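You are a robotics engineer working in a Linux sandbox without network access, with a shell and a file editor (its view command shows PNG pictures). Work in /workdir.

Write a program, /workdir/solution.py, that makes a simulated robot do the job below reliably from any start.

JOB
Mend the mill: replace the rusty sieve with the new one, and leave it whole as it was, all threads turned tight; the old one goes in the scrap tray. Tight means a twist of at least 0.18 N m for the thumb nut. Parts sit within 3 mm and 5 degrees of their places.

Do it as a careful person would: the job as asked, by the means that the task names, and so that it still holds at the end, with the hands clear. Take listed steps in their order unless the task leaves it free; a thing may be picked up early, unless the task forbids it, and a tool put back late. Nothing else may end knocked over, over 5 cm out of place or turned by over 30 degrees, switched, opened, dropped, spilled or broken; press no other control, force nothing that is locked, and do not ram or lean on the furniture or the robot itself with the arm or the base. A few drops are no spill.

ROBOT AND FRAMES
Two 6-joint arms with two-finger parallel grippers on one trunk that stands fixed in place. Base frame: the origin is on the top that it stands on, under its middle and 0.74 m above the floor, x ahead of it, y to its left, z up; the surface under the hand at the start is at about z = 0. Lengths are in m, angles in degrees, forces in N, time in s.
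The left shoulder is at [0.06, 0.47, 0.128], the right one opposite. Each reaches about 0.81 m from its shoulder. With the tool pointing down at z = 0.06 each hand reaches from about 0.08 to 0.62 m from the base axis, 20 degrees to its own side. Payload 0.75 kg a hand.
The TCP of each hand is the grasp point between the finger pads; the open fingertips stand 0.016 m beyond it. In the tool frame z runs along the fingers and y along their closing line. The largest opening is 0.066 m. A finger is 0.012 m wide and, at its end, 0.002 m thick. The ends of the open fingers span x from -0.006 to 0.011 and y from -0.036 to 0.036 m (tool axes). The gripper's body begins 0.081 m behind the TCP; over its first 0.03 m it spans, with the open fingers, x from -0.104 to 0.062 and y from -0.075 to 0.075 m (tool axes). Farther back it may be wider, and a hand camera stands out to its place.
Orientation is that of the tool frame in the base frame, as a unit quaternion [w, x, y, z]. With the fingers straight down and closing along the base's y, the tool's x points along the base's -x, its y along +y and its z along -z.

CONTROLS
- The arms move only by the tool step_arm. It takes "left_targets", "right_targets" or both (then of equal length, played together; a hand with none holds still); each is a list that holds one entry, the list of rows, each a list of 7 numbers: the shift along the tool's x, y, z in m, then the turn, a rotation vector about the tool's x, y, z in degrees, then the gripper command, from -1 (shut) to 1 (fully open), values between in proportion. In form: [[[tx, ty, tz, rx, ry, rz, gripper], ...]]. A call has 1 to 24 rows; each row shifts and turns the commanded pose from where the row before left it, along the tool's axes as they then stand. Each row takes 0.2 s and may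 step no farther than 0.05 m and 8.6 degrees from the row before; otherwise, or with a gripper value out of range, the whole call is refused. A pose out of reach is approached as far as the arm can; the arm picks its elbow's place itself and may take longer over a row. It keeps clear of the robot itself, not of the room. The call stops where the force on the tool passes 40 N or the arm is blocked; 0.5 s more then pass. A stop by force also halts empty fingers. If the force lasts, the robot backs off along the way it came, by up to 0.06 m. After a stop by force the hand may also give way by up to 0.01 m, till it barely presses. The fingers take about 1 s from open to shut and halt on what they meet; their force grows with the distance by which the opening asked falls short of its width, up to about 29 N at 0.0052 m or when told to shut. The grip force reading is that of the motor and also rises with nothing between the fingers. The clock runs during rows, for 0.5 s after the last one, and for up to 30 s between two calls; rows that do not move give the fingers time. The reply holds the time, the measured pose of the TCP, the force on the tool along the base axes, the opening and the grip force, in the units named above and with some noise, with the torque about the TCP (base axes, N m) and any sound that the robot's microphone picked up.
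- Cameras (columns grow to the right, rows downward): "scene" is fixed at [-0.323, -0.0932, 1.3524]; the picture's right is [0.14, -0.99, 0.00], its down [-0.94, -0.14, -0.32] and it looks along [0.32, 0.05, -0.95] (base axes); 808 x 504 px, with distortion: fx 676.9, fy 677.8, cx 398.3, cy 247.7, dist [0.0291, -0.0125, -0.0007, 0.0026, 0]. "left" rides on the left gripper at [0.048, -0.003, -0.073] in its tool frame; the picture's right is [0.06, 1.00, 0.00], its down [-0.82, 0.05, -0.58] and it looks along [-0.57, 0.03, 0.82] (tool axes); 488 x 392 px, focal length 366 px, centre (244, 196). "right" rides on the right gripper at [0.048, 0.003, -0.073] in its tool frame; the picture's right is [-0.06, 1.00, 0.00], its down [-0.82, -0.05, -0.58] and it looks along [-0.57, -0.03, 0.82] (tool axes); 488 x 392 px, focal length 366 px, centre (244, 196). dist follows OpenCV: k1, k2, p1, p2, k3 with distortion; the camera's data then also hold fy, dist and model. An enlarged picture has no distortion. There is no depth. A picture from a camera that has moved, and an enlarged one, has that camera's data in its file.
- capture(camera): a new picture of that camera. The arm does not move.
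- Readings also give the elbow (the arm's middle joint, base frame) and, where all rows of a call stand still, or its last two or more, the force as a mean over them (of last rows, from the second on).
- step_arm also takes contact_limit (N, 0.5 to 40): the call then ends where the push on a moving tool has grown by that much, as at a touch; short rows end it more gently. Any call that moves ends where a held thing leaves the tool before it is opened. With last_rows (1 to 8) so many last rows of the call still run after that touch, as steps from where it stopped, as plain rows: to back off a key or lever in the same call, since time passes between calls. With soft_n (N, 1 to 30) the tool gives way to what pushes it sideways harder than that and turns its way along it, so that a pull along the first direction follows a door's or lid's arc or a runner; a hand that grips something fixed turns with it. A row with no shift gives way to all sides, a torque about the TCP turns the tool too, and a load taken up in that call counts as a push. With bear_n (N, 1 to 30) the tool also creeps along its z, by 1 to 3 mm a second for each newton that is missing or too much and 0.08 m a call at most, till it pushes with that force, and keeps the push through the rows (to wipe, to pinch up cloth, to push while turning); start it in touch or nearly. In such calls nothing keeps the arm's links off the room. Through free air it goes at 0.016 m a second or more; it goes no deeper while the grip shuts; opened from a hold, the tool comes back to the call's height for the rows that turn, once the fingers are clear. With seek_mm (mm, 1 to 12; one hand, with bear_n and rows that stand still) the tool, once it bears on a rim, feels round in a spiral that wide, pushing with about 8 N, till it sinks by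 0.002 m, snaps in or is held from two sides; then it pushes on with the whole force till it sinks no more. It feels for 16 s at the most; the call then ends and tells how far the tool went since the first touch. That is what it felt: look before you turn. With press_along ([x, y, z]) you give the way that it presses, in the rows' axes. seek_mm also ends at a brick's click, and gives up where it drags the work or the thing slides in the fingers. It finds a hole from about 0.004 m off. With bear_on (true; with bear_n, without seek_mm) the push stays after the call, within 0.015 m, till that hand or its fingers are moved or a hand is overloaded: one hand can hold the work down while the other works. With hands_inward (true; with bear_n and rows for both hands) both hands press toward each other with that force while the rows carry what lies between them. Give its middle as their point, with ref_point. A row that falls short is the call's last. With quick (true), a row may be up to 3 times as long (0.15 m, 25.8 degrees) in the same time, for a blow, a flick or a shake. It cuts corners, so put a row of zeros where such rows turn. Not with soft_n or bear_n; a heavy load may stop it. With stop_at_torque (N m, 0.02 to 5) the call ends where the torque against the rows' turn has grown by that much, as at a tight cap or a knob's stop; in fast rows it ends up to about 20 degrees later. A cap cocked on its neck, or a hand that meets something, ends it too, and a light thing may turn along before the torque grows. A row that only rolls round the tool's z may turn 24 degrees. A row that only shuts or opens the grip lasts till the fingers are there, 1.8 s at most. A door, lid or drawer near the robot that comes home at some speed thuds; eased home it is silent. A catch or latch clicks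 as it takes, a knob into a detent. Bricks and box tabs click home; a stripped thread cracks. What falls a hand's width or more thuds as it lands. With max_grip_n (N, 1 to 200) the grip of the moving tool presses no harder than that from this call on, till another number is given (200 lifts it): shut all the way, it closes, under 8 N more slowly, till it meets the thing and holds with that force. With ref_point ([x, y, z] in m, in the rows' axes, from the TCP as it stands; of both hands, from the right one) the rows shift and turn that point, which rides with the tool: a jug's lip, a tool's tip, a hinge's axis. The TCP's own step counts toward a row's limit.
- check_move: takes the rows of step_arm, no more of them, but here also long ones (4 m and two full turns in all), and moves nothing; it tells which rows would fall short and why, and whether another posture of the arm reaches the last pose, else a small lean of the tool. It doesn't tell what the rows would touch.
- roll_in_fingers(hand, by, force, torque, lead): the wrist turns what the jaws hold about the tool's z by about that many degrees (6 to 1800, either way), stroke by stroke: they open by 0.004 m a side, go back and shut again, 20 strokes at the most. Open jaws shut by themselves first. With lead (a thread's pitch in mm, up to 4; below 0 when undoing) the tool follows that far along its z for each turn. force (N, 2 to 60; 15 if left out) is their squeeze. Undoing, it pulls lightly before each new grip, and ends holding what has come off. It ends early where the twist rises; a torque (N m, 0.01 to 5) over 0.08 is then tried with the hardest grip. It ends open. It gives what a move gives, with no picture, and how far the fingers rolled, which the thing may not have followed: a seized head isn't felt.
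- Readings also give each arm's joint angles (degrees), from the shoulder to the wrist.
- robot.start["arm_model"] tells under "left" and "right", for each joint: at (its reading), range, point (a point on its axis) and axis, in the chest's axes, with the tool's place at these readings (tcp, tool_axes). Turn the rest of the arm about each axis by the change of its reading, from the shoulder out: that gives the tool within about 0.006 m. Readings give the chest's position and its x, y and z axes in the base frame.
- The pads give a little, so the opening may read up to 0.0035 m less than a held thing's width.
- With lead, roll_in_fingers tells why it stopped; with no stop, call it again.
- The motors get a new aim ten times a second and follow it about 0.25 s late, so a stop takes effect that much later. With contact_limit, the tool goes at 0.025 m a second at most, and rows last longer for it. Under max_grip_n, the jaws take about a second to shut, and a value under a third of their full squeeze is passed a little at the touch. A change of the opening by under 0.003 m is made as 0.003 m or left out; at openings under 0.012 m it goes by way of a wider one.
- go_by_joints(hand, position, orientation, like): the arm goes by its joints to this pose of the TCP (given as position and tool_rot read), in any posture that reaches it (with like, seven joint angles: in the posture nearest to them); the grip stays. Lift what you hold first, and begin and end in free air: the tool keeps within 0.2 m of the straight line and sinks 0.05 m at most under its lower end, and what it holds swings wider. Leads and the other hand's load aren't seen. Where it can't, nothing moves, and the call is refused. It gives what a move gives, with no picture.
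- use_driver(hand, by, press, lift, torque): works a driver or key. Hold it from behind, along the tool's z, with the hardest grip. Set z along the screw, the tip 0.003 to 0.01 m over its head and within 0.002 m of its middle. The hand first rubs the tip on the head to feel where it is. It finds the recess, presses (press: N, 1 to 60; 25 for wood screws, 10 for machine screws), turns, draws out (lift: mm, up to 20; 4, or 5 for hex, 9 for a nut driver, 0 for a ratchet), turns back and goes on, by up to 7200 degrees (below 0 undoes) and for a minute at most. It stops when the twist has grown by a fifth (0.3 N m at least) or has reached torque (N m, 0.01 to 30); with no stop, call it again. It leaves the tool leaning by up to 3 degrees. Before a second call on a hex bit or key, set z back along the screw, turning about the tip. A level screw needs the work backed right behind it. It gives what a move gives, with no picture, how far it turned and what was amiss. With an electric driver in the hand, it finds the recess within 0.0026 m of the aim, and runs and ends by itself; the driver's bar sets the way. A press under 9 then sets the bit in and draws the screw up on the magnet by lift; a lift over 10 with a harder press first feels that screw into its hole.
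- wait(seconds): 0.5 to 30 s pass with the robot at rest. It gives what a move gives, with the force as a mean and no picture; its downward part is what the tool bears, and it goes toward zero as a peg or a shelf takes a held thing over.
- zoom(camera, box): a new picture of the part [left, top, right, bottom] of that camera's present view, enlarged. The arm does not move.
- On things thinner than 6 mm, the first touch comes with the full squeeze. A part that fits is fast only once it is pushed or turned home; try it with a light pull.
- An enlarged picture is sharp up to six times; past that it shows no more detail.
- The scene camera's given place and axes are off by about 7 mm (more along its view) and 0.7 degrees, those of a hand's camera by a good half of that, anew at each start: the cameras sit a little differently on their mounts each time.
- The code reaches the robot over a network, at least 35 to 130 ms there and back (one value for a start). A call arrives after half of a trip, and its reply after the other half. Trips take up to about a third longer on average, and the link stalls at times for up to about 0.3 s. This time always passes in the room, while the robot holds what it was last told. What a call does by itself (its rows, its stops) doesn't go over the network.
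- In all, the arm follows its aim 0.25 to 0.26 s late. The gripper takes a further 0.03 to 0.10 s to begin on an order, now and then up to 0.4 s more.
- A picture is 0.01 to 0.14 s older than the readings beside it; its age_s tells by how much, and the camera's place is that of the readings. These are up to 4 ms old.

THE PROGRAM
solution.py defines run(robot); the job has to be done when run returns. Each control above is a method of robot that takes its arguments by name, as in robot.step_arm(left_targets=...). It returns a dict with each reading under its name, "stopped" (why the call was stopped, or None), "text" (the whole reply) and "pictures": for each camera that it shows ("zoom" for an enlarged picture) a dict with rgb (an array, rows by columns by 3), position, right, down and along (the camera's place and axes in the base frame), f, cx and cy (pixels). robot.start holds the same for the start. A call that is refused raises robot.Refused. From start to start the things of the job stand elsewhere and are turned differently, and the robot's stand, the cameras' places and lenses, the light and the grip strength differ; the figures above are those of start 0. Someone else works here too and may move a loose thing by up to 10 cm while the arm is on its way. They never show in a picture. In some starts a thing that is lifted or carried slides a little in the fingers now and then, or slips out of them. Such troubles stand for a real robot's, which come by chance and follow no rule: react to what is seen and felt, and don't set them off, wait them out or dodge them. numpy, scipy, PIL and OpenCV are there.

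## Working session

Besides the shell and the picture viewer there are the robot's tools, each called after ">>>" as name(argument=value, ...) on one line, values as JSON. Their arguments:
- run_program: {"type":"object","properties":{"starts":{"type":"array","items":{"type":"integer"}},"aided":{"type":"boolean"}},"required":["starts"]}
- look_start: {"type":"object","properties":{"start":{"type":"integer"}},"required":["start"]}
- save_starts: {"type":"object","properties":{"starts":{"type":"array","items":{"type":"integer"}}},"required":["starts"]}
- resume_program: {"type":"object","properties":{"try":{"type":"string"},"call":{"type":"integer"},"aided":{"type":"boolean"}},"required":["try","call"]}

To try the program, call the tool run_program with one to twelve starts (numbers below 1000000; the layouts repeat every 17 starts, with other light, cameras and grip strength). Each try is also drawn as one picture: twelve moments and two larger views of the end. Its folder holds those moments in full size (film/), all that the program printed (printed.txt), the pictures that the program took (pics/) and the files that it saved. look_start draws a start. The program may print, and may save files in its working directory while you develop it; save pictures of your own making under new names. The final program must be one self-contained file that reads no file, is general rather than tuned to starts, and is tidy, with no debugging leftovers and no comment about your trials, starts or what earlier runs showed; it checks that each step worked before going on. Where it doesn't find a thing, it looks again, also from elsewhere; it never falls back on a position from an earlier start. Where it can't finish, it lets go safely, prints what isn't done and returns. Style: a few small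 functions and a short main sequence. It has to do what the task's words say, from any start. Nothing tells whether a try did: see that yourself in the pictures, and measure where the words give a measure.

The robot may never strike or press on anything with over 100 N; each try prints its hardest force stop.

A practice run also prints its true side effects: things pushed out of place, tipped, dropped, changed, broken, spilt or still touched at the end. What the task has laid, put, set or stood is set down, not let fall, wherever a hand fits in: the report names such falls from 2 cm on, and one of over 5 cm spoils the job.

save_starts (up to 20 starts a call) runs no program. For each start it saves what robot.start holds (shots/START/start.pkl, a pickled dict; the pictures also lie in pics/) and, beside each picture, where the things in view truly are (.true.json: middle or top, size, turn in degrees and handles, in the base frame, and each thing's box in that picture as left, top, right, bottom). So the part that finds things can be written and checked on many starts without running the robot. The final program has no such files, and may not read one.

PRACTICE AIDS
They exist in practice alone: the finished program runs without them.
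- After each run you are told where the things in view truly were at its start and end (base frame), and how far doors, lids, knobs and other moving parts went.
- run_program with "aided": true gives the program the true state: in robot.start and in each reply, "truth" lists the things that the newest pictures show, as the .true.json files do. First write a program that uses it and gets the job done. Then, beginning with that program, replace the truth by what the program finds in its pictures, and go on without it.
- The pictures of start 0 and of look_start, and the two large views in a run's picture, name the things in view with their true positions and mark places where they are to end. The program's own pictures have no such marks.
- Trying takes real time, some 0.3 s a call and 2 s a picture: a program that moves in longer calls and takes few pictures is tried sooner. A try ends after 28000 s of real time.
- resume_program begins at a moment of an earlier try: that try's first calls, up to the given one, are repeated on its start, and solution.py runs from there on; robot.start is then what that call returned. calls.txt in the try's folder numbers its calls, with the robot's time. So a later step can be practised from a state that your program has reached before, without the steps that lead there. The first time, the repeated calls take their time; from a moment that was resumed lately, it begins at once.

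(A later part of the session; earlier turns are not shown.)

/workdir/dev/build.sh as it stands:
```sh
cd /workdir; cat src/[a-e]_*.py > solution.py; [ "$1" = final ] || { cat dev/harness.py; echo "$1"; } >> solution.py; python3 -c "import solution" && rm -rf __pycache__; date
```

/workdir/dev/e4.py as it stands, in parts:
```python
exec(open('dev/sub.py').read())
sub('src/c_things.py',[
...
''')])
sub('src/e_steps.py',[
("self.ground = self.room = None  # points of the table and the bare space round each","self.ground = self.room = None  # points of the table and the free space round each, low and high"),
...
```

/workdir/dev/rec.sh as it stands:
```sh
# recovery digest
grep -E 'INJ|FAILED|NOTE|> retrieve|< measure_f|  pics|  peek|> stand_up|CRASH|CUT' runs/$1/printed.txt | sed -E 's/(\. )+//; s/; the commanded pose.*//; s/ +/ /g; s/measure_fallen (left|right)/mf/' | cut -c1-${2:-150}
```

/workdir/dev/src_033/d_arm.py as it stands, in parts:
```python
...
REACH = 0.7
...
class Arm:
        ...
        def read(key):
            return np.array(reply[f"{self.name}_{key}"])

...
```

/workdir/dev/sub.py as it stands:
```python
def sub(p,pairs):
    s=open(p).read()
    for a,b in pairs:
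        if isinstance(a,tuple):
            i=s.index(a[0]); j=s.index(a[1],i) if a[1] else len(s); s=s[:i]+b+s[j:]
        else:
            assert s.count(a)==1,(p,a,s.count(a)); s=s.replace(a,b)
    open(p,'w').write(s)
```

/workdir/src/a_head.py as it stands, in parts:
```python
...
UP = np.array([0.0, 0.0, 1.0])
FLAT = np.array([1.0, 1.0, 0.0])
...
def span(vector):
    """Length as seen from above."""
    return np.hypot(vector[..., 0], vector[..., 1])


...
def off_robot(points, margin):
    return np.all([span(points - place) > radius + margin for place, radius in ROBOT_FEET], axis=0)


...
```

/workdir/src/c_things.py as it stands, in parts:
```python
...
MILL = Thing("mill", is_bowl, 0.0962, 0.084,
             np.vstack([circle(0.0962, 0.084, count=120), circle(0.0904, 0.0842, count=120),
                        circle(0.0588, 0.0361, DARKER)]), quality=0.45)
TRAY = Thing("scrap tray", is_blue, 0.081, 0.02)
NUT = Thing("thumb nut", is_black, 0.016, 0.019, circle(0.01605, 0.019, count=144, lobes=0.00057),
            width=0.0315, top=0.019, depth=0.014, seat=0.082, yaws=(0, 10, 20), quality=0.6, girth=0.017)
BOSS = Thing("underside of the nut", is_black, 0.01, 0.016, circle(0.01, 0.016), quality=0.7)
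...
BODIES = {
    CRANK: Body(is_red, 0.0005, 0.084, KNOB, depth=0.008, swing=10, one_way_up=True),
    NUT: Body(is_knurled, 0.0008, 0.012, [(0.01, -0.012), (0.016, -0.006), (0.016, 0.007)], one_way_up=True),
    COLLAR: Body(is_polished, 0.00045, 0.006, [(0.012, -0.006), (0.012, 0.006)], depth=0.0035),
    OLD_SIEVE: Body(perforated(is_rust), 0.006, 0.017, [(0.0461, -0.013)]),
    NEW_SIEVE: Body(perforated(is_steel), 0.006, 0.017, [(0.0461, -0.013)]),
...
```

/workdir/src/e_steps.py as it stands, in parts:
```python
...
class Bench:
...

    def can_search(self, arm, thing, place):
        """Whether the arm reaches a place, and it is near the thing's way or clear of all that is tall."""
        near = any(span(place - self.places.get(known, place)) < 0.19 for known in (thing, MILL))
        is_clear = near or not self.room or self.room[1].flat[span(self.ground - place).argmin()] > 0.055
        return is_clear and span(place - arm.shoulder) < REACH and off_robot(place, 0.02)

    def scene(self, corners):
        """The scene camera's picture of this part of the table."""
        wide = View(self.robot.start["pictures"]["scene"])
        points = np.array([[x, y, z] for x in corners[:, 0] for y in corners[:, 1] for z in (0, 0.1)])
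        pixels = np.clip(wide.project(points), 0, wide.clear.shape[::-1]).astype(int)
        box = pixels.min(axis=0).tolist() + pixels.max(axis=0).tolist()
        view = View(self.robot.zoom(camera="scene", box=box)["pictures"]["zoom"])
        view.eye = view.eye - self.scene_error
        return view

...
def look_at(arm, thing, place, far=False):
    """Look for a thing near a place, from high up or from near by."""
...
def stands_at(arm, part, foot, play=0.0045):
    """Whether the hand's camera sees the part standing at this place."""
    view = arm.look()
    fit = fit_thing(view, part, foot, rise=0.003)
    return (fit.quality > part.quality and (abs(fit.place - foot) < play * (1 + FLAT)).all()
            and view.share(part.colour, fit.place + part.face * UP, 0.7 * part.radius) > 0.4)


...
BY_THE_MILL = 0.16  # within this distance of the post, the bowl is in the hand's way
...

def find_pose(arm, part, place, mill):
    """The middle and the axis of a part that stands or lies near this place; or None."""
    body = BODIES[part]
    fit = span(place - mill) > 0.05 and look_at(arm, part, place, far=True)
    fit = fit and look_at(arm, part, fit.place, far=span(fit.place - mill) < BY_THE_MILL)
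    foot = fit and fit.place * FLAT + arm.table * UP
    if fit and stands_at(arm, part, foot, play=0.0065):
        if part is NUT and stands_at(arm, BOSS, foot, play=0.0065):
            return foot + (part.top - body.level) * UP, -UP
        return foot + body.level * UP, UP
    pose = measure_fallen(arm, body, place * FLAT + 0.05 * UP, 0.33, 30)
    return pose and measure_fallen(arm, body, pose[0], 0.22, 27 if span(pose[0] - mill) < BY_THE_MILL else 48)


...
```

```bash
cd /workdir && for r in 036_start12 038_start14; do echo == $r; sh dev/rec.sh $r 150 | head -24; done; grep -B3 -A1 NOTE runs/036_start12/printed.txt | cut -c1-250; grep -v "None pic" runs/037_start10/printed.txt | head -50 | sed -E 's/(\. )+//' | cut -c1-170
```

```text
== 036_start12
 272.3 #263 > retrieve thumb nut
 285.5 #276 pics 2 .. {'centre': [0.069, 0.156, 0.015], 'yaw': -52.0, 'tilt': 90}
 303.9 #289 pics 8 .. {'centre': [0.069, 0.156, 0.015], 'yaw': -52.0, 'tilt': 90}
 316.9 #300 < mf thumb nut [ 59.5 151.6 50. ] 0.33 30 = [ 62.8 152.7 15.6] [-762.1 -645.6 -50. ]
 316.9 #300 pics 13 .. {'centre': [0.069, 0.156, 0.015], 'yaw': -52.0, 'tilt': 90}
 328.8 #309 < mf thumb nut [ 62.8 152.7 15.6] 0.22 27 = [ 63.3 152.2 15.6] [-762.1 -645.6 -50. ]
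 328.8 #309 pics 17 .. {'centre': [0.069, 0.156, 0.015], 'yaw': -52.0, 'tilt': 90}
 416.1 #390 > retrieve thumb nut
 430.6 #405 pics 32 .. {'centre': [0.069, 0.156, 0.015], 'yaw': -52.0, 'tilt': 90}
 447.0 #419 < mf thumb nut [ 61.3 149. 50. ] 0.33 30 = [ 63.1 152.5 15.6] [-762.1 -645.6 -50. ]
 447.0 #419 pics 38 .. {'centre': [0.069, 0.156, 0.015], 'yaw': -52.0, 'tilt': 90}
 458.8 #428 < mf thumb nut [ 63.1 152.5 15.6] 0.22 27 = [ 63.2 152.5 15.6] [-762.1 -645.6 -50. ]
 458.8 #428 pics 42 .. {'centre': [0.069, 0.156, 0.015], 'yaw': -52.0, 'tilt': 90}
 458.8 #428 > stand_up left thumb nut [ 63.2 152.5 15.6] [-762.1 -645.6 -50. ]
 468.9 #436 NOTE ['stopped in row 3 (left hand): the force on the tool passed its limit at 40 N (the readings are from after the stop)
 471.1 #438 FAILED the fingers missed the thumb nut
 480.7 #445 > retrieve thumb nut
 493.4 #459 pics 48 .. {'centre': [0.069, 0.156, 0.015], 'yaw': -52.0, 'tilt': 90}
 511.4 #472 pics 54 .. {'centre': [0.069, 0.156, 0.015], 'yaw': -52.0, 'tilt': 90}
 524.5 #483 < mf thumb nut [ 59.5 151.5 50. ] 0.33 30 = [ 62.9 152.4 15.6] [-762.1 -645.6 -50. ]
 524.5 #483 pics 59 .. {'centre': [0.069, 0.156, 0.015], 'yaw': -52.0, 'tilt': 90}
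 536.3 #492 < mf thumb nut [ 62.9 152.4 15.6] 0.22 27 = [ 63.2 152.4 15.6] [-762.1 -645.6 -50. ]
 536.3 #492 pics 63 .. {'centre': [0.069, 0.156, 0.015], 'yaw': -52.0, 'tilt': 90}
 536.3 #492 > stand_up left thumb nut [ 63.2 152.4 15.6] [-762.1 -645.6 -50. ]
== 038_start14
 248.8 #227 > retrieve thumb nut
 266.4 #241 < mf thumb nut [ 199.1 -107.4 50. ] 0.33 30 = [ 237.4 -129.3 43.2] [-176.8 -765. -619.3]
 266.4 #241 pics 2 .. {'centre': [0.234, -0.132, 0.049], 'yaw': 111.0, 'tilt': 180}
 280.0 #250 < mf thumb nut [ 237.4 -129.3 43.2] 0.22 27 = [ 230.6 -126.8 60.5] [-470.2 875. -115.3]
 280.0 #250 pics 6 .. {'centre': [0.234, -0.132, 0.049], 'yaw': 111.0, 'tilt': 180}
 372.3 #334 > retrieve thumb nut
 391.4 #349 < mf thumb nut [ 199.1 -107.4 50. ] 0.33 30 = [ 241. -126.2 40.8] [125.9 990.8 -48.7]
 391.4 #349 pics 21 .. {'centre': [0.236, -0.131, 0.049], 'yaw': 108.0, 'tilt': 180}
 405.0 #358 < mf thumb nut [ 241. -126.2 40.8] 0.22 27 = [ 242.2 -127.4 42.6] [162.9 472.8 866. ]
 405.0 #358 pics 25 .. {'centre': [0.236, -0.131, 0.049], 'yaw': 108.0, 'tilt': 180}
 405.0 #358 > stand_up right thumb nut [ 242.2 -127.4 42.6] [162.9 472.8 866. ]
 451.9 #396 > retrieve thumb nut
 468.5 #412 > stand_up right thumb nut [ 311.9 -475. 7.1] [ -0. -0. -1000.]
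 511.2 #447 > retrieve thumb nut
 544.9 #474 < mf thumb nut [ 315. -475. 50.] 0.33 30 = [ 314.3 -474.6 16.1] [ 45. 999. -3.3]
 544.9 #474 pics 39 .. {'centre': [0.313, -0.482, 0.015], 'yaw': 180.0, 'tilt': 90}
 559.7 #483 < mf thumb nut [ 314.3 -474.6 16.1] 0.22 48 = [ 314.4 -475.1 16.1] [ 45. 999. -3.3]
 559.7 #483 pics 43 .. {'centre': [0.313, -0.482, 0.015], 'yaw': 180.0, 'tilt': 90}
 559.7 #483 > stand_up right thumb nut [ 314.4 -475.1 16.1] [ 45. 999. -3.3]
 602.2 #518 > retrieve thumb nut
 618.7 #534 CUT SHORT
 458.8 #428 . > stand_up left thumb nut [ 63.2 152.5  15.6] [-762.1 -645.6  -50. ]
 458.8 #428 . . > free_spot left thumb nut
 458.8 #428 . . < free_spot left thumb nut = [240.  215.   -0.7]
 468.9 #436 . . . NOTE ['stopped in row 3 (left hand): the force on the tool passed its limit at 40 N (the readings are from after the stop); the commanded pose is now the measured one']
 468.9 #436 . . < sink left [ 62.1 151.6  26.8] = None -0.5,1.4,53.6|6,7 1.5,-0.1,41.9|6,6 -0.5,0.4,34.0|10,16 -2.6,0.8,27.6|16,25 -4.4,1.0,24.3|4,2
--
 536.3 #492 . > stand_up left thumb nut [ 63.2 152.4  15.6] [-762.1 -645.6  -50. ]
 536.3 #492 . . > free_spot left thumb nut
 536.3 #492 . . < free_spot left thumb nut = [240.  215.   -0.7]
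 547.3 #501 . . . NOTE ['stopped in row 2 (left hand): the force on the tool passed its limit at 40 N (the readings are from after the stop); the commanded pose is now the measured one']
 547.3 #501 . . < sink left [ 62.1 151.5  26.8] = None -0.8,-1.8,55.1|6,6 0.0,-0.6,42.5|6,6 -0.9,-0.4,34.3|10,15 -3.0,-1.0,28.5|16,25 -5.4,-1.2,22.2|22,34 -4.7,0.4,13.2|5,-6
   0.0 #259 RESUMED /workdir/runs/035_start10/state_259.pkl
   0.0 #259 ATTEMPT 1 2
   0.0 #259 > back_off 
 267.5 #261 > retrieve thumb nut
 267.5 #261 > locate left mill
 273.0 #265 < find_in mill -0.0009974 = Fit([154.6  35.9  -0.4] tilt 0.0 q 0.93 seen 1.00) pic 0 true [164  88   0] yaw -92.0 tilt 0
 273.0 #265 < locate left mill = [154.5  35.9  -0.4]
 273.0 #265 > stands_at left thumb nut [154.5  35.9  89.1]
 273.0 #266 < fit_thing thumb nut [154.5  35.9  89.1] = Fit([157.9  38.3  89.1] tilt 0.1 q 0.47 seen 1.00) pic 1 true [-36 295   0] yaw 142.0 tilt 180
 273.0 #266 < stands_at left thumb nut [154.5  35.9  89.1] = False
 273.0 #266 > measure_fallen left thumb nut [155.6  36.8  50. ] 0.33 30
 280.6 #275   pics 2 .. {'centre': [-0.036, 0.295, 0.01], 'yaw': 142.0, 'tilt': 180}
 302.4 #290 > measure_fallen left thumb nut [ 199.2 -147.4   50. ] 0.33 30
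 310.3 #304   pics 13 .. {'centre': [-0.036, 0.295, 0.01], 'yaw': 142.0, 'tilt': 180}
 314.8 #307 > measure_fallen left thumb nut [177.1 -32.3  50. ] 0.33 30
 321.8 #317   pics 18 .. {'centre': [-0.036, 0.295, 0.01], 'yaw': 142.0, 'tilt': 180}
 336.1 #325 > measure_fallen left thumb nut [237.3  -5.8  50. ] 0.33 30
 343.5 #335   pics 24 .. {'centre': [-0.036, 0.295, 0.01], 'yaw': 142.0, 'tilt': 180}
 357.9 #343 > measure_fallen left thumb nut [ 141.4 -217.2   50. ] 0.33 30
 366.0 #357 < measure_fallen left thumb nut [ 141.4 -217.2   50. ] 0.33 30 = [ 148.6 -251.1   46.9] [  98.7  735.8 -670. ]
 366.0 #357   pics 30 .. {'centre': [-0.036, 0.295, 0.01], 'yaw': 142.0, 'tilt': 180}
 366.0 #357 > measure_fallen left thumb nut [ 148.6 -251.1   46.9] 0.22 48
 374.5 #369   pics 34 .. {'centre': [-0.036, 0.295, 0.01], 'yaw': 142.0, 'tilt': 180}
 392.9 #381 < find_in thumb nut 0 = Fit([-44.8 291.6  -0. ] tilt 0.1 q 0.97 seen 1.00) pic 41 true [-36 295   0] yaw 142.0 tilt 180
 405.1 #394 > take_apart 
 405.1 #394 > free_spot left brass collar
 405.1 #394 < free_spot left brass collar = [240. 245.  -1.]
 405.1 #394 > pick left brass collar
 405.1 #394 > locate left mill
 410.6 #397 < find_in mill -0.0009974 = Fit([156.3  34.6   0.3] tilt 0.3 q 0.91 seen 0.99) pic 48 true [164  88   0] yaw -92.0 tilt 0
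 410.6 #397 < locate left mill = [155.9  34.8   0.3]
 414.7 #401 < fit_thing brass collar [155.9  34.8  70.3] = Fit([155.8  36.5  69.9] tilt 0.1 q 0.91 seen 1.00) pic 49 true [163  38  70] yaw -92.0 tilt 1
 420.4 #407 < sink left [156.3  34.1  89.9] = None -0.2,-0.8,29.9|13,6 0.0,-0.7,17.6|11,6 -0.0,0.1,9.5|12,6 0.1,-0.6,4.3|11,7 0.2,-0.2,2.2|11,5 0.7,-0.7,0.4|11,6
 427.1 #413 < rise left 0.033 = None 0.2,-0.6,-0.7|9,5 -0.0,0.5,-27.3|-10,-9 -0.4,0.5,-19.0|-15,-11 -0.7,-0.1,-6.6|-11,-10 -1.4,-0.1,1.6|-11,-9
 427.1 #413 > mill_stands left
 427.1 #414 < fit_thing mill [155.9  34.8  -1. ] = Fit([156.3  36.6   0.3] tilt 0.1 q 0.81 seen 0.18) pic 50 true [164  88   0] yaw -92.0 tilt 0
 427.1 #414 < mill_stands left = True
 427.1 #414 > set_down left [240. 245.  -1.] 0
 440.8 #426 < sink left [241.5 243.3  16.7] = None 2.4,-1.8,56.1|6,7 0.7,0.4,44.1|6,7 1.2,0.3,32.2|6,6 1.7,0.1,20.2|6,7 0.6,-0.3,9.7|6,6 -0.4,0.4,5.8|8,7 0.4,-0.0,2.4|6,8
 446.2 #431 < rise left 0.025 = None -0.3,-0.3,-16.7|-6,-10 -0.4,-0.6,-4.8|-6,-10 -0.2,0.4,1.3|-6,-10
 446.2 #431 > stands_at left brass collar [240. 245.  -1.]
 446.2 #432 < fit_thing brass collar [240. 245.  -1.] = Fit([240.4 243.9   1.3] tilt 0.1 q 0.91 seen 1.00) pic 51 true [248 244   0] yaw -72.0 tilt 0
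 446.2 #432 < stands_at left brass collar [240. 245.  -1.] = True
 446.2 #432 > free_spot left crank
 446.2 #432 < free_spot left crank = [355. 280.  -1.]
 446.2 #432 > pick left crank
 446.2 #432 > locate left mill
 450.7 #436 < find_in mill -0.0009974 = Fit([154.5  36.   -0.7] tilt 0.1 q 0.94 seen 0.97) pic 52 true [164  88   0] yaw -92.0 tilt 0
 450.7 #436 < locate left mill = [154.5  36.2  -0.7]
 450.7 #436 > knob_bearing left [154.5  36.2  37.3]
```

```bash
cd /workdir && python3 - <<'E'
exec(open('dev/sub.py').read())
sub('src/e_steps.py',[
(('    def can_search(','    def scene('),'''    def can_search(self, arm, thing, place):
        """Whether the arm reaches a place to which the thing may have come: near by, or on bare table."""
        is_near = any(span(place - self.places.get(known, place)) < 0.12 for known in (thing, MILL, TRAY))
        was_bare = not self.room or self.room[0].flat[span(self.ground - place).argmin()] > 0.012
        return (is_near or was_bare) and span(place - arm.shoulder) < REACH and off_robot(place, 0.02)

'''),
('''def find_pose(arm, part, place, mill):''','''def find_pose(bench, arm, part, place):'''),
('''    body = BODIES[part]
    fit = span(place - mill) > 0.05 and look_at(arm, part, place, far=True)
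    fit = fit and look_at(arm, part, fit.place, far=span(fit.place - mill) < BY_THE_MILL)
    foot = fit and fit.place * FLAT + arm.table * UP
    if fit and stands_at(arm, part, foot, play=0.0065):
        if part is NUT and stands_at(arm, BOSS, foot, play=0.0065):
            return foot + (part.top - body.level) * UP, -UP
        return foot + body.level * UP, UP
''','''    body, mill = BODIES[part], bench.places[MILL]
    fit = span(place - mill) > 0.05 and look_at(arm, part, place, far=True)
    if fit and bench.can_search(arm, part, fit.place):
        fit = look_at(arm, part, fit.place, far=span(fit.place - mill) < BY_THE_MILL) or fit
        foot = fit.place * FLAT + arm.table * UP
        if part is NUT and stands_at(arm, BOSS, foot, play=0.0065):
            return foot + (part.top - body.level) * UP, -UP
        if stands_at(arm, part, foot, play=0.0065):
            return foot + body.level * UP, UP
'''),
('find_pose(arm, part, place, mill)','find_pose(bench, arm, part, place)'),
])
E
sh dev/build.sh "CHANCE={('thumb nut',False):.7,('thumb nut',True):.7,('brass collar',False):.4,('brass collar',True):.4}; MAXTRIES=7; MAXPICS=300; SEED=5; RANGE=(0.03,0.22)"
```

```text
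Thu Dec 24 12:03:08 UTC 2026
```

>>> run_program(starts=[2,3,4,6,8,11,13,15,16,0], aided=true)

```text
start 2: the program ran to its end; ended at 1362 s after 1181 calls; force stops 0; side effects: none; picture: runs/039_start2/film.png
truly, at the start (base frame, m): food mill bowl middle [0.207, 0.104, 0.046], turned -104.0 degrees; new sieve middle [0.045, -0.201, 0.012], turned -122.0 degrees; paddle crank middle [0.186, 0.046, 0.088], turned -124.0 degrees; thumb nut middle [0.195, 0.056, 0.091], turned -104.0 degrees; rusty sieve middle [0.195, 0.056, 0.048], turned -104.0 degrees; scrap top [0.243, -0.245, 0.004], turned -73.0 degrees; food mill leaflet middle [0.464, 0.045, 0.133], turned -93.0 degrees; scrap tray middle [0.243, -0.245, 0.011], turned -73.0 degrees
truly, at the end (base frame, m): food mill bowl middle [0.201, 0.092, 0.046], turned -98.0 degrees; new sieve middle [0.045, -0.201, 0.012], turned -122.0 degrees; paddle crank middle [0.34, 0.409, 0.048], turned -33.0 degrees; brass collar middle [0.266, 0.321, 0.006], turned -58.0 degrees; thumb nut middle [0.04, 0.025, 0.01], turned 76.0 degrees; rusty sieve middle [0.195, 0.044, 0.048], turned -98.0 degrees; scrap top [0.243, -0.245, 0.004], turned -73.0 degrees; scrap tray middle [0.243, -0.245, 0.011], turned -73.0 degrees

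start 3: the program ran to its end; ended at 988 s after 858 calls; force stops 0; side effects: none; picture: runs/039_start3/film.png
truly, at the start (base frame, m): food mill bowl middle [0.192, 0.084, 0.046], turned -93.0 degrees; new sieve middle [0.009, -0.202, 0.012], turned -96.0 degrees; paddle crank middle [0.184, 0.023, 0.088], turned -113.0 degrees; thumb nut middle [0.191, 0.035, 0.091], turned -93.0 degrees; rusty sieve middle [0.191, 0.035, 0.048], turned -93.0 degrees; scrap top [0.209, -0.186, 0.004], turned -79.0 degrees; food mill leaflet middle [0.469, 0.018, 0.133], turned -100.0 degrees; scrap tray middle [0.209, -0.186, 0.011], turned -79.0 degrees
truly, at the end (base frame, m): food mill bowl middle [0.194, 0.083, 0.046], turned -88.0 degrees; new sieve middle [0.196, 0.035, 0.048], turned -82.0 degrees; paddle crank middle [0.19, 0.022, 0.088], turned -110.0 degrees; brass collar middle [0.196, 0.034, 0.076], turned 147.0 degrees; thumb nut middle [0.196, 0.034, 0.091], turned -53.0 degrees; rusty sieve middle [0.212, -0.184, 0.016], turned -99.0 degrees; scrap top [0.209, -0.186, 0.004], turned -79.0 degrees; canning jar middle [0.51, 0.58, 0.059], turned -101.0 degrees; canning jar middle [0.54, 0.47, 0.059], turned -76.0 degrees; scrap tray middle [0.209, -0.186, 0.011], turned -79.0 degrees

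start 4: the program ran to its end; ended at 946 s after 913 calls; force stops 0; side effects: patio applesauce1 is still touched; picture: runs/039_start4/film.png
truly, at the start (base frame, m): food mill bowl middle [0.21, 0.118, 0.046], turned -88.0 degrees; new sieve middle [0.021, -0.238, 0.012], turned -76.0 degrees; paddle crank middle [0.207, 0.056, 0.088], turned -108.0 degrees; thumb nut middle [0.213, 0.069, 0.091], turned -88.0 degrees; rusty sieve middle [0.213, 0.069, 0.048], turned -88.0 degrees; scrap top [0.234, -0.237, 0.004], turned -54.0 degrees; food mill leaflet middle [0.494, -0.037, 0.133], turned -91.0 degrees; scrap tray middle [0.234, -0.237, 0.011], turned -54.0 degrees
truly, at the end (base frame, m): food mill bowl middle [0.211, 0.115, 0.046], turned -87.0 degrees; new sieve middle [0.214, 0.066, 0.048], turned -83.0 degrees; paddle crank middle [0.208, 0.053, 0.088], turned -108.0 degrees; brass collar middle [0.214, 0.065, 0.076], turned -139.0 degrees; thumb nut middle [0.511, 0.396, 0.01], turned 166.0 degrees; rusty sieve middle [0.236, -0.236, 0.016], turned -104.0 degrees; scrap top [0.234, -0.236, 0.004], turned -54.0 degrees; canning jar middle [0.543, 0.489, 0.059], turned -75.0 degrees; scrap tray middle [0.234, -0.236, 0.011], turned -54.0 degrees; food mill leaflet middle [0.494, -0.037, 0.133], turned -91.0 degrees

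start 6: the program ran to its end; ended at 942 s after 810 calls; force stops 0; side effects: fm bowl is still touched; picture: runs/039_start6/film.png
truly, at the start (base frame, m): food mill bowl middle [0.201, 0.096, 0.046], turned -111.0 degrees; new sieve middle [0.026, -0.171, 0.012], turned -88.0 degrees; paddle crank middle [0.174, 0.04, 0.088], turned -131.0 degrees; thumb nut middle [0.185, 0.049, 0.091], turned -111.0 degrees; rusty sieve middle [0.185, 0.049, 0.048], turned -111.0 degrees; scrap top [0.213, -0.194, 0.004], turned -97.0 degrees; food mill leaflet middle [0.478, 0.065, 0.133], turned -85.0 degrees; scrap tray middle [0.213, -0.194, 0.011], turned -97.0 degrees; canning jar middle [0.54, 0.47, 0.059], turned -76.0 degrees
truly, at the end (base frame, m): food mill bowl middle [0.201, 0.091, 0.046], turned -95.0 degrees; new sieve middle [0.026, -0.171, 0.012], turned -88.0 degrees; paddle crank middle [0.295, 0.357, 0.048], turned -59.0 degrees; brass collar middle [0.252, 0.201, 0.011], turned -89.0 degrees; thumb nut middle [0.328, 0.512, 0.01], turned -112.0 degrees; rusty sieve middle [0.198, 0.041, 0.05], turned -95.0 degrees; scrap top [0.213, -0.194, 0.004], turned -97.0 degrees; food mill leaflet middle [0.478, 0.065, 0.133], turned -85.0 degrees; scrap tray middle [0.213, -0.194, 0.011], turned -97.0 degrees

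start 8: the program ran to its end; ended at 591 s after 531 calls; force stops 0; side effects: fm sieve is still touched; picture: runs/039_start8/film.png
truly, at the start (base frame, m): food mill bowl middle [0.189, 0.027, 0.046], turned -94.0 degrees; new sieve middle [0.028, -0.201, 0.012], turned -95.0 degrees; paddle crank middle [0.179, -0.034, 0.088], turned -114.0 degrees; thumb nut middle [0.186, -0.022, 0.091], turned -94.0 degrees; rusty sieve middle [0.186, -0.022, 0.048], turned -94.0 degrees; scrap top [0.217, -0.237, 0.004], turned -81.0 degrees; canning jar middle [0.54, 0.47, 0.059], turned -76.0 degrees; canning jar middle [0.51, 0.58, 0.059], turned -101.0 degrees; scrap tray middle [0.217, -0.237, 0.011], turned -81.0 degrees; food mill leaflet middle [0.494, -0.067, 0.133], turned -95.0 degrees
truly, at the end (base frame, m): food mill bowl middle [0.193, 0.026, 0.046], turned -88.0 degrees; new sieve middle [0.196, -0.034, 0.312], turned -82.0 degrees; paddle crank middle [0.423, -0.413, 0.048], turned -22.0 degrees; thumb nut middle [0.295, -0.371, 0.01], turned -91.0 degrees; rusty sieve middle [0.214, -0.236, 0.016], turned -104.0 degrees; scrap top [0.217, -0.237, 0.004], turned -81.0 degrees; canning jar middle [0.51, 0.58, 0.059], turned -101.0 degrees; canning jar middle [0.54, 0.47, 0.059], turned -76.0 degrees; food mill leaflet middle [0.494, -0.067, 0.133], turned -95.0 degrees; scrap tray middle [0.217, -0.237, 0.011], turned -81.0 degrees

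start 11: the program ran to its end; ended at 714 s after 703 calls; force stops 0; side effects: none; picture: runs/039_start11/film.png
truly, at the start (base frame, m): food mill bowl middle [0.17, 0.072, 0.046], turned -91.0 degrees; new sieve middle [0.073, -0.208, 0.012], turned -76.0 degrees; paddle crank middle [0.164, 0.01, 0.088], turned -111.0 degrees; thumb nut middle [0.171, 0.022, 0.091], turned -91.0 degrees; rusty sieve middle [0.171, 0.022, 0.048], turned -91.0 degrees; scrap top [0.241, -0.253, 0.004], turned -87.0 degrees; food mill leaflet middle [0.454, 0.032, 0.133], turned -85.0 degrees; scrap tray middle [0.241, -0.253, 0.011], turned -87.0 degrees
truly, at the end (base frame, m): food mill bowl middle [0.186, 0.099, 0.041], turned -81.0 degrees; new sieve middle [0.073, -0.208, 0.012], turned -76.0 degrees; paddle crank middle [0.319, 0.443, 0.048], turned 69.0 degrees; brass collar middle [0.263, 0.315, 0.006], turned -63.0 degrees; thumb nut middle [0.205, 0.245, 0.01], turned -75.0 degrees; rusty sieve middle [0.194, 0.061, 0.07], turned -81.0 degrees; scrap top [0.241, -0.253, 0.004], turned -87.0 degrees; scrap tray middle [0.241, -0.253, 0.011], turned -87.0 degrees; canning jar middle [0.51, 0.58, 0.059], turned -101.0 degrees

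start 13: the program ran to its end; ended at 1101 s after 1019 calls; force stops 0; side effects: none; picture: runs/039_start13/film.png
truly, at the start (base frame, m): food mill bowl middle [0.216, 0.112, 0.046], turned -80.0 degrees; new sieve middle [0.044, -0.167, 0.012], turned -105.0 degrees; paddle crank middle [0.222, 0.05, 0.088], turned -100.0 degrees; thumb nut middle [0.226, 0.064, 0.091], turned -80.0 degrees; rusty sieve middle [0.226, 0.064, 0.048], turned -80.0 degrees; scrap top [0.227, -0.261, 0.004], turned -92.0 degrees; food mill leaflet middle [0.486, 0.159, 0.133], turned -92.0 degrees; scrap tray middle [0.227, -0.261, 0.011], turned -92.0 degrees; canning jar middle [0.54, 0.47, 0.059], turned -76.0 degrees
truly, at the end (base frame, m): food mill bowl middle [0.212, 0.123, 0.046], turned -77.0 degrees; new sieve middle [0.225, 0.076, 0.048], turned -81.0 degrees; paddle crank middle [0.221, 0.061, 0.088], turned -97.0 degrees; brass collar middle [0.225, 0.075, 0.076], turned 46.0 degrees; thumb nut middle [0.225, 0.075, 0.091], turned 42.0 degrees; rusty sieve middle [0.23, -0.26, 0.016], turned -107.0 degrees; scrap top [0.227, -0.261, 0.004], turned -92.0 degrees; canning jar middle [0.51, 0.58, 0.059], turned -101.0 degrees; canning jar middle [0.54, 0.47, 0.059], turned -76.0 degrees; scrap tray middle [0.227, -0.261, 0.011], turned -92.0 degrees; food mill leaflet middle [0.486, 0.159, 0.133], turned -92.0 degrees

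start 15: the program ran to its end; ended at 677 s after 595 calls; force stops 7, the hardest at 54 N; side effects: none; picture: runs/039_start15/film.png
truly, at the start (base frame, m): food mill bowl middle [0.214, 0.11, 0.046], turned -71.0 degrees; new sieve middle [0.027, -0.187, 0.012], turned -108.0 degrees; paddle crank middle [0.229, 0.05, 0.088], turned -91.0 degrees; brass collar middle [0.231, 0.064, 0.076], turned -71.0 degrees; thumb nut middle [0.231, 0.064, 0.091], turned -71.0 degrees; rusty sieve middle [0.231, 0.064, 0.048], turned -71.0 degrees; scrap top [0.237, -0.225, 0.004], turned -97.0 degrees; food mill leaflet middle [0.49, -0.03, 0.133], turned -87.0 degrees; scrap tray middle [0.237, -0.225, 0.011], turned -97.0 degrees; canning jar middle [0.54, 0.47, 0.059], turned -76.0 degrees
truly, at the end (base frame, m): food mill bowl middle [0.216, 0.104, 0.046], turned -70.0 degrees; new sieve middle [0.027, -0.187, 0.012], turned -108.0 degrees; paddle crank middle [0.231, 0.044, 0.088], turned -90.0 degrees; brass collar middle [0.233, 0.058, 0.076], turned -70.0 degrees; thumb nut middle [0.46, 0.536, 0.01], turned 172.0 degrees; rusty sieve middle [0.233, 0.058, 0.048], turned -70.0 degrees; scrap top [0.237, -0.225, 0.004], turned -97.0 degrees; canning jar middle [0.531, 0.583, 0.059], turned -89.0 degrees; canning jar middle [0.54, 0.47, 0.059], turned -76.0 degrees; scrap tray middle [0.237, -0.225, 0.011], turned -97.0 degrees

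start 16: the program ran to its end; ended at 1285 s after 1071 calls; force stops 0; side effects: none; picture: runs/039_start16/film.png
truly, at the start (base frame, m): food mill bowl middle [0.21, 0.06, 0.046], turned -77.0 degrees; new sieve middle [0.072, -0.261, 0.012], turned -103.0 degrees; paddle crank middle [0.219, -0.002, 0.088], turned -97.0 degrees; thumb nut middle [0.222, 0.012, 0.091], turned -77.0 degrees; rusty sieve middle [0.222, 0.012, 0.048], turned -77.0 degrees; scrap top [0.283, -0.248, 0.004], turned -77.0 degrees; scrap tray middle [0.283, -0.248, 0.011], turned -77.0 degrees; food mill leaflet middle [0.49, 0.147, 0.133], turned -93.0 degrees
truly, at the end (base frame, m): food mill bowl middle [0.218, 0.056, 0.046], turned -77.0 degrees; new sieve middle [0.23, 0.008, 0.048], turned -121.0 degrees; paddle crank middle [0.227, -0.006, 0.088], turned -96.0 degrees; brass collar middle [0.23, 0.008, 0.076], turned -140.0 degrees; thumb nut middle [0.23, 0.008, 0.091], turned -109.0 degrees; rusty sieve middle [0.283, -0.246, 0.016], turned -103.0 degrees; scrap top [0.283, -0.248, 0.004], turned -77.0 degrees; canning jar middle [0.51, 0.58, 0.059], turned -101.0 degrees; canning jar middle [0.54, 0.47, 0.059], turned -76.0 degrees; scrap tray middle [0.283, -0.248, 0.011], turned -77.0 degrees; food mill leaflet middle [0.49, 0.147, 0.133], turned -93.0 degrees

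start 0: the program ran to its end; ended at 1433 s after 1174 calls; force stops 0; side effects: none; picture: runs/039_start0/film.png
truly, at the start (base frame, m): food mill bowl middle [0.192, 0.122, 0.046], turned -80.0 degrees; new sieve middle [0.018, -0.193, 0.012], turned -113.0 degrees; paddle crank middle [0.198, 0.06, 0.088], turned -100.0 degrees; thumb nut middle [0.202, 0.073, 0.091], turned -80.0 degrees; rusty sieve middle [0.202, 0.073, 0.048], turned -80.0 degrees; scrap top [0.203, -0.269, 0.004], turned -87.0 degrees; food mill leaflet middle [0.493, 0.033, 0.133], turned -88.0 degrees; scrap tray middle [0.203, -0.269, 0.011], turned -87.0 degrees
truly, at the end (base frame, m): food mill bowl middle [0.195, 0.118, 0.046], turned -78.0 degrees; new sieve middle [0.205, 0.07, 0.048], turned -91.0 degrees; paddle crank middle [0.202, 0.056, 0.088], turned -99.0 degrees; brass collar middle [0.206, 0.07, 0.076], turned 178.0 degrees; thumb nut middle [0.206, 0.07, 0.091], turned -143.0 degrees; rusty sieve middle [0.204, -0.268, 0.016], turned -101.0 degrees; scrap top [0.203, -0.269, 0.004], turned -87.0 degrees; canning jar middle [0.51, 0.58, 0.059], turned -101.0 degrees; scrap tray middle [0.203, -0.269, 0.011], turned -87.0 degrees; canning jar middle [0.54, 0.47, 0.059], turned -76.0 degrees
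```

```bash
cd /workdir; for s in 4 6 8 11 15; do echo == $s; sh dev/rec.sh 039_start$s 130 | grep -v " pics \|NOTE" | head -13; grep -A9 CRASH runs/039_start$s/printed.txt | tail -7| cut -c1-200; done; grep INJ runs/039_start{2,3,13,16,0}/printed.txt | sed 's/.*start//; s/\/.*INJECTED//'
```

```text
== 4
 270.9 #269 INJECTED DROP thumb nut 0.129
 274.2 #271 FAILED the thumb nut slipped from the fingers
 276.9 #273 > retrieve thumb nut
 323.2 #319 INJECTED DROP brass collar 0.075
 326.5 #321 FAILED the brass collar slipped from the fingers
 329.4 #323 > retrieve brass collar
 342.5 #337 < mf brass collar [215.8 67.8 50. ] 0.33 30 = [202.7 113.5 44.8] [-174.9 -56. 983. ]
 353.9 #346 < mf brass collar [202.7 113.5 44.8] 0.22 27 = [202.3 114.4 47.1] [-141.7 98.4 985. ]
 398.9 #389 > retrieve brass collar
 411.1 #403 < mf brass collar [215.8 67.8 50. ] 0.33 30 = [202.7 113.8 44.7] [-152.2 6.2 988.3]
 422.8 #412 < mf brass collar [202.7 113.8 44.7] 0.22 27 = [202. 114.6 47. ] [-141.7 98.4 985. ]
 422.8 #412 > stand_up left brass collar [202. 114.6 47. ] [-141.7 98.4 985. ]
 469.6 #452 > retrieve brass collar
== 6
 291.4 #284 INJECTED DROP thumb nut 0.105
 295.8 #286 FAILED the thumb nut slipped from the fingers
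 297.1 #287 > retrieve thumb nut
 309.8 #300 < mf thumb nut [180.8 33. 50. ] 0.33 30 = [175.2 62.4 57.3] [ 350.3 -683.3 -640.7]
 320.5 #308 < mf thumb nut [175.2 62.4 57.3] 0.22 27 = [175.8 64.6 64.9] [570.9 478.3 667.3]
 343.6 #328 INJECTED DROP brass collar 0.088
 347.8 #330 FAILED the brass collar slipped from the fingers
 349.2 #331 > retrieve thumb nut
 361.7 #344 < mf thumb nut [180.8 33. 50. ] 0.33 30 = [173.5 61.3 57.1] [-618.3 -769.6 159.3]
 372.8 #352 < mf thumb nut [173.5 61.3 57.1] 0.22 27 = [173.5 60.7 57.7] [-735.5 195.7 648.7]
 417.4 #392 > retrieve thumb nut
 430.2 #406 < mf thumb nut [180.8 33. 50. ] 0.33 30 = [178.1 67.7 51.7] [847.1 526.3 74. ]
 441.4 #414 < mf thumb nut [178.1 67.7 51.7] 0.22 27 = [177. 65.3 54.6] [-978.8 -106.3 -175.3]
== 8
 217.0 #197 INJECTED DROP thumb nut 0.034
 221.5 #199 FAILED the thumb nut slipped from the fingers
 222.9 #200 > retrieve thumb nut
 285.4 #257 INJECTED DROP brass collar 0.096
 289.9 #259 FAILED the brass collar slipped from the fingers
 291.5 #260 > retrieve brass collar
 306.9 #274 < mf brass collar [198.9 -20.5 50. ] 0.33 30 = [209.9 -79.1 51.7] [ -22.8 -302.1 953. ]
 319.0 #283 < mf brass collar [209.9 -79.1 51.7] 0.22 27 = [209.8 -78.2 49.5] [-146.6 849.4 507. ]
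 362.8 #324 > retrieve brass collar
 379.9 #339 < mf brass collar [198.9 -20.5 50. ] 0.33 30 = [212.7 -77.6 50.8] [-231.5 725.3 648.3]
 392.1 #348 < mf brass collar [212.7 -77.6 50.8] 0.22 27 = [212.7 -77.1 50.2] [-223.8 776.5 589. ]
 392.1 #348 > stand_up right brass collar [212.7 -77.1 50.2] [-223.8 776.5 589. ]
 437.8 #386 > retrieve brass collar
== 11
 358.9 #354 FAILED the crank slipped from the fingers
 368.6 #361 > retrieve crank
 380.8 #375 < mf crank [170.2 18.3 50. ] 0.33 30 = [143.1 -57.2 127.2] [ 1.9 -308.2 951.3]
 390.5 #385 < mf crank [143.1 -57.2 127.2] 0.22 27 = [141.9 -57.2 128.3] [ -25.9 -200.6 979.3]
 390.5 #385 > stand_up left crank [141.9 -57.2 128.3] [ -25.9 -200.6 979.3]
 430.6 #416 > retrieve crank
 469.8 #457 FAILED the mill was not found
 473.5 #459 > retrieve crank
 510.7 #498 FAILED the mill was not found
 514.3 #500 > retrieve crank
 551.8 #539 FAILED the mill was not found
 555.4 #541 > retrieve crank
 593.0 #580 FAILED the mill was not found
== 15
 267.6 #255 INJECTED DROP thumb nut 0.182
 271.6 #257 FAILED the thumb nut slipped from the fingers
 274.0 #259 > retrieve thumb nut
 303.9 #286 < mf thumb nut [441.5 397.4 50. ] 0.33 30 = [457.9 547.4 7.8] [ 30.9 -75.5 -996.7]
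 317.6 #296 < mf thumb nut [457.9 547.4 7.8] 0.22 48 = [456.6 545.3 7.5] [ 21.8 59.3 -998. ]
 317.6 #296 > stand_up left thumb nut [456.6 545.3 7.5] [ 21.8 59.3 -998. ]
 323.3 #300 FAILED the left arm met something
 333.4 #308 > retrieve thumb nut
 367.6 #341 < mf thumb nut [443.4 395.6 50. ] 0.33 30 = [458. 547.6 8.4] [ -60.9 -104.4 -992.7]
 381.2 #351 < mf thumb nut [458. 547.6 8.4] 0.22 48 = [456.5 545.2 8.2] [ 104.5 32.4 -994. ]
 381.2 #351 > stand_up left thumb nut [456.5 545.2 8.2] [ 104.5 32.4 -994. ]
 386.7 #355 FAILED the left arm met something
 397.1 #363 > retrieve thumb nut
2 DROP thumb nut 0.124
3 DROP thumb nut 0.029
3 DROP thumb nut 0.219
13 DROP brass collar 0.170
13 DROP thumb nut 0.142
16 DROP thumb nut 0.058
0 DROP thumb nut 0.197
0 DROP brass collar 0.058
0 DROP brass collar 0.056
0 DROP thumb nut 0.216
```

```bash
cd /workdir && for s in 4 6 8; do echo == $s; grep -v '^ *$' runs/039_start$s/printed.txt | tail -14 | sed -E 's/(\. )+//' | cut -c1-260; done; echo == 11; sed -n '/#345/,/#420/p' runs/039_start11/printed.txt | sed -E 's/(\. )+//' | cut -c1-230 | grep -v "stands_at\|locate" | head -30
```

```text
== 4
 925.7 #895 > locate left mill
 931.4 #899 < find_in mill -0.0009933 = Fit([216.8  68.8  -1.5] tilt 0.3 q 0.91 seen 0.99) pic 185 true [211 115   0] yaw -87.0 tilt 0
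 931.4 #899 < locate left mill = [217.2  68.5  -1.5]
 931.4 #899 > pick left thumb nut
 931.4 #899 > locate left thumb nut
 935.2 #902 < find_in thumb nut -0.0009933 = Fit([509.9 403.   -4.3] tilt 0.4 q 0.98 seen 1.00) pic 186 true [511 396   0] yaw 166.0 tilt 0
 937.9 #905 < find_in thumb nut -0.0009933 = Fit([509.8 402.1  -4.4] tilt 0.2 q 1.00 seen 1.00) pic 187 true [511 396   0] yaw 166.0 tilt 0
 937.9 #905 < locate left thumb nut = [509.8 402.1  -4.4]
 943.3 #911 < fit_thing thumb nut [509.8 402.1  -4.4] = Fit([509.9 401.7  -3.4] tilt 0.1 q 1.00 seen 1.00) pic 188 true [511 396   0] yaw 166.0 tilt 0
 945.7 #913 < sink left [509.9 401.7  17.6] = None 0.3,-1.1,27.1|11,6 3.1,-0.9,25.4|21,22
 945.7 #913 FAILED the left hand does not get to its place
Mishap: the left hand does not get to its place.
 945.7 #913 ATTEMPT 3 2
 945.7 #913 CUT SHORT
== 6
 907.4 #784 > measure_fallen left brass collar [250. 205.  50.] 0.33 30
 916.2 #792 < measure_fallen left brass collar [250. 205.  50.] 0.33 30 = [250.5 198.1  11.5] [-996.7  -19.7   79. ]
 916.2 #792   pics 180 .. {'centre': [0.252, 0.201, 0.011], 'yaw': -89.0, 'tilt': 90}
 916.2 #792 > measure_fallen left brass collar [250.5 198.1  11.5] 0.22 48
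 929.2 #801 < measure_fallen left brass collar [250.5 198.1  11.5] 0.22 48 = [250.8 198.1  11.8] [-989.2  -47.6  138.3]
 929.2 #801   pics 184 .. {'centre': [0.252, 0.201, 0.011], 'yaw': -89.0, 'tilt': 90}
 929.2 #801 > stand_up left brass collar [250.8 198.1  11.8] [-989.2  -47.6  138.3]
 929.2 #801 > free_spot left brass collar
 929.2 #801 < free_spot left brass collar = [250.  205.   -0.9]
 940.1 #808 < sink left [245.4 197.9  23.4] = None 1.8,-0.1,55.6|6,6 0.3,-0.4,42.7|6,6 -0.1,-0.1,32.1|6,6 2.6,-0.3,30.0|16,30
 942.5 #810 FAILED the fingers missed the brass collar
Mishap: the fingers missed the brass collar.
 942.5 #810 ATTEMPT 1 2
 942.5 #810 CUT SHORT
== 8
 555.2 #491 < rise right 0.05 = None -0.2,-0.0,-37.8|7,-16 -0.1,0.3,-26.2|7,-17 -0.1,-0.9,-14.0|7,-18 -0.3,-0.4,-1.8|8,-17
 555.2 #491 > free_spot right new sieve
 555.2 #491 FAILED there is no room for the new sieve
Mishap: there is no room for the new sieve.
 555.2 #491 ATTEMPT 3 2
 555.2 #491 > back_off 
 573.8 #511 FAILED the right arm is held back
Mishap: the right arm is held back.
 573.8 #511 ATTEMPT 3 2
 573.8 #511 > back_off 
 590.7 #531 FAILED the right arm is held back
Mishap: the right arm is held back.
 590.7 #531 ATTEMPT 3 2
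 590.7 #531 CUT SHORT
== 11
```

```bash
cd /workdir && grep -n "FAILED" runs/039_start8/printed.txt | cut -c1-120; grep -B12 -m1 "FAILED.*new sieve" runs/039_start8/printed.txt | sed -E 's/(\. )+//' | cut -c1-200; echo; grep -B8 -A45 -m1 "FAILED the crank slipped" runs/039_start11/printed.txt | sed -E 's/(\. )+//' | cut -c1-230 | grep -v "stands_at\|locate\|free_spot\|> meas"; python3 dev/show.py 4 0.9 039_11:70,72,74,76,77,78,79,80
```

```text
117: 221.5 #199 . . FAILED the thumb nut slipped from the fingers
162: 289.9 #259 . . FAILED the brass collar slipped from the fingers
277: 539.9 #478 . . FAILED the new sieve has shifted in the fingers
283: 545.9 #483 . . FAILED there is no room for the new sieve
289: 550.3 #487 . . FAILED there is no room for the new sieve
295: 555.2 #491 . . FAILED there is no room for the new sieve
299: 573.8 #511 . . FAILED the right arm is held back
303: 590.7 #531 . . FAILED the right arm is held back
 514.6 #454 < fit_thing mill [197.5 -21.6  -0.5] = Fit([198.6 -23.2  -1. ] tilt 0.1 q 0.90 seen 0.44) pic 91 true [193  26   0] yaw -88.0 tilt 0
 514.6 #454 < mill_stands right = True
 514.6 #454 > pick right new sieve
 514.6 #454 > locate right new sieve
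 518.7 #457 < find_in new sieve -0.0005419 = Fit([  30.  -207.     0.9] tilt 0.6 q 0.87 seen 1.00) pic 92 true [  28 -201    0] yaw -95.0 tilt 0
 521.0 #460 < find_in new sieve -0.0005419 = Fit([  32.2 -203.9   -0.8] tilt 0.3 q 0.86 seen 1.00) pic 93 true [  28 -201    0] yaw -95.0 tilt 0
 521.0 #460 < locate right new sieve = [  32.2 -203.9   -0.8]
 525.9 #465 < fit_thing new sieve [  32.2 -203.9   -0.8] = Fit([  32.9 -202.2   -2.5] tilt 0.3 q 0.81 seen 0.64) pic 94 true [  28 -201    0] yaw -95.0 tilt 0
 531.6 #471 < sink right [  34.2 -200.    23.5] = None -0.5,0.8,24.1|5,6 -0.0,1.6,13.0|5,8 0.3,0.6,6.6|5,7 0.0,0.5,2.8|5,6 0.4,-0.4,0.8|5,7 0.1,-0.7,0.0|5,6
 534.9 #474 < rise right 0.012 = None -0.1,-2.1,-3.6|-5,-11 -0.2,-0.8,0.6|-5,-11
 534.9 #474 > slip_on right 75
 539.9 #478 < fit_thing new sieve [199.4 -21.1 132. ] = Fit([198.7 -25.4 129.2] tilt 2.4 q 0.30 seen 0.48) pic 95 true [197 -21 122] yaw -83.0 tilt 0
 539.9 #478 FAILED the new sieve has shifted in the fingers

 336.5 #332 < find_in mill -0.001697 = Fit([169.2  18.5  -1.4] tilt 0.3 q 0.87 seen 0.99) pic 63 true [170  70   0] yaw -89.0 tilt 0
 336.5 #332 > knob_bearing left [169.5  18.2  36.6]
 337.4 #334 < knob_bearing left [169.5  18.2  36.6] = -108.6
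 341.6 #338 < fit_thing crank [169.5  18.2  36.6] = Fit([170.2  18.3  37.2] tilt 0.1 q 0.94 seen 1.00) pic 65 true [166   8  38] yaw -109.0 tilt 1
 347.4 #344 < sink left [170.2  15.8  76.2] = None 0.8,-0.3,29.2|12,6 0.6,-1.0,16.6|12,5 0.6,-0.8,8.6|12,6 -0.5,0.0,4.0|13,6 -0.2,-0.6,2.1|13,5 -0.0,0.8,-1.3|13,6
 358.9 #354 NOTE ['stopped in row 3 (left hand): the held thing left the tool; the commanded pose is now the measured one']
 358.9 #354 FAILED the crank slipped from the fingers
Mishap: the crank slipped from the fingers.
 358.9 #354 ATTEMPT 1 2
 358.9 #354 > back_off 
 364.0 #359 < rise left 0.025 = None -0.1,1.3,-1.5|10,-1 -0.3,1.4,-0.6|10,-2 -0.1,0.4,-0.0|10,-2 -0.0,-0.3,-57.4|-6,-5 -0.3,0.0,-52.2|-14,-10 -0.5,0.1,-38.2|-12,-11 0.1,0.8,-26.5|-12,-10 0.2,0.7,-14.3|-12,-10 -0.2,0.1,-16.0|-9,-7 
 368.6 #361 > retrieve crank
 373.8 #365 < find_in mill -0.001697 = Fit([169.   18.1  -1.6] tilt 0.3 q 0.89 seen 1.00) pic 66 true [170  70   0] yaw -89.0 tilt 0
 373.8 #366 < fit_thing crank [169.5  17.9  36.4] = Fit([167.5  18.5  36.4] tilt 0.0 q 0.25 seen 1.00) pic 67 true [164   3  41] yaw -111.0 tilt 15
 380.8 #375 < measure_fallen left crank [170.2  18.3  50. ] 0.33 30 = [143.1 -57.2 127.2] [   1.9 -308.2  951.3]
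 380.8 #375   pics 68 .. {'centre': [0.164, 0.003, 0.107], 'yaw': -111.0, 'tilt': 15}
 390.5 #385 < measure_fallen left crank [143.1 -57.2 127.2] 0.22 27 = [141.9 -57.2 128.3] [ -25.9 -200.6  979.3]
 390.5 #385   pics 72 .. {'centre': [0.164, 0.003, 0.107], 'yaw': -111.0, 'tilt': 15}
 390.5 #385 > stand_up left crank [141.9 -57.2 128.3] [ -25.9 -200.6  979.3]
 406.8 #397 < sink left [142.1 -56.4 136.6] = None -14.9,27.5,48.2|2,3 -12.4,20.3,41.4|-9,8 -7.5,15.9,36.7|14,-3 -2.5,13.2,27.4|10,-9 -0.8,9.6,13.3|13,-6 -0.1,5.4,8.6|10,-6 0.5,1.5,4.0|10,-4 0.6,0.1,1.3|10,-2 -0.1,0.8,-14.4|0,2
 411.8 #402 < rise left 0.03 = None -0.4,1.6,-5.7|-9,1 -0.2,4.2,-23.3|14,-8 0.3,5.1,4.0|-14,-0
 418.2 #406 > set_down left [345.  395.   -1.7] 0
 425.4 #411 < sink left [347.4 394.4  90.3] = None 1.7,-0.4,54.7|6,5 -0.5,0.3,42.1|6,4 5.7,-0.3,38.8|14,19
 430.6 #416 < rise left 0.025 = None -1.1,-0.8,-16.9|-8,-9 0.2,-0.7,-4.9|-6,-9 0.8,-0.5,1.1|-7,-9
 430.6 #416 > retrieve crank
 436.4 #421 < find_in mill -0.001697 = None pic 76 true [ 186   99 -109] yaw -81.0 tilt 42
 440.5 #424 < find_in mill 0 = None pic 77 true [ 186   99 -109] yaw -81.0 tilt 42
 440.5 #425 < find_in mill 0 = None pic 78 true [ 186   99 -109] yaw -81.0 tilt 42
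 440.5 #426 < find_in mill 0 = None pic 79 true [ 186   99 -109] yaw -81.0 tilt 42
 440.5 #427 < find_in mill 0 = None pic 80 true [ 186   99 -109] yaw -81.0 tilt 42
 444.7 #429 < find_in mill 0 = None pic 81 true [ 186   99 -109] yaw -81.0 tilt 42
 446.3 #431 < find_in mill 0 = None pic 82 true [ 186   99 -109] yaw -81.0 tilt 42
 447.9 #433 < find_in mill 0 = None pic 83 true [ 186   99 -109] yaw -81.0 tilt 42
 449.5 #435 < find_in mill 0 = None pic 84 true [ 186   99 -109] yaw -81.0 tilt 42
 451.0 #437 < find_in mill 0 = None pic 85 true [ 186   99 -109] yaw -81.0 tilt 42
 452.4 #439 < find_in mill 0 = None pic 86 true [ 186   99 -109] yaw -81.0 tilt 42
 454.0 #441 < find_in mill 0 = None pic 87 true [ 186   99 -109] yaw -81.0 tilt 42
 460.7 #445 < find_in mill 0 = None pic 88 true [ 186   99 -109] yaw -81.0 tilt 42
 462.2 #447 < find_in mill 0 = None pic 89 true [ 186   99 -109] yaw -81.0 tilt 42
 463.7 #449 < find_in mill 0 = None pic 90 true [ 186   99 -109] yaw -81.0 tilt 42
 465.3 #451 < find_in mill 0 = None pic 91 true [ 186   99 -109] yaw -81.0 tilt 42
 466.8 #453 < find_in mill 0 = None pic 92 true [ 186   99 -109] yaw -81.0 tilt 42
 468.3 #455 < find_in mill 0 = None pic 93 true [ 186   99 -109] yaw -81.0 tilt 42
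```

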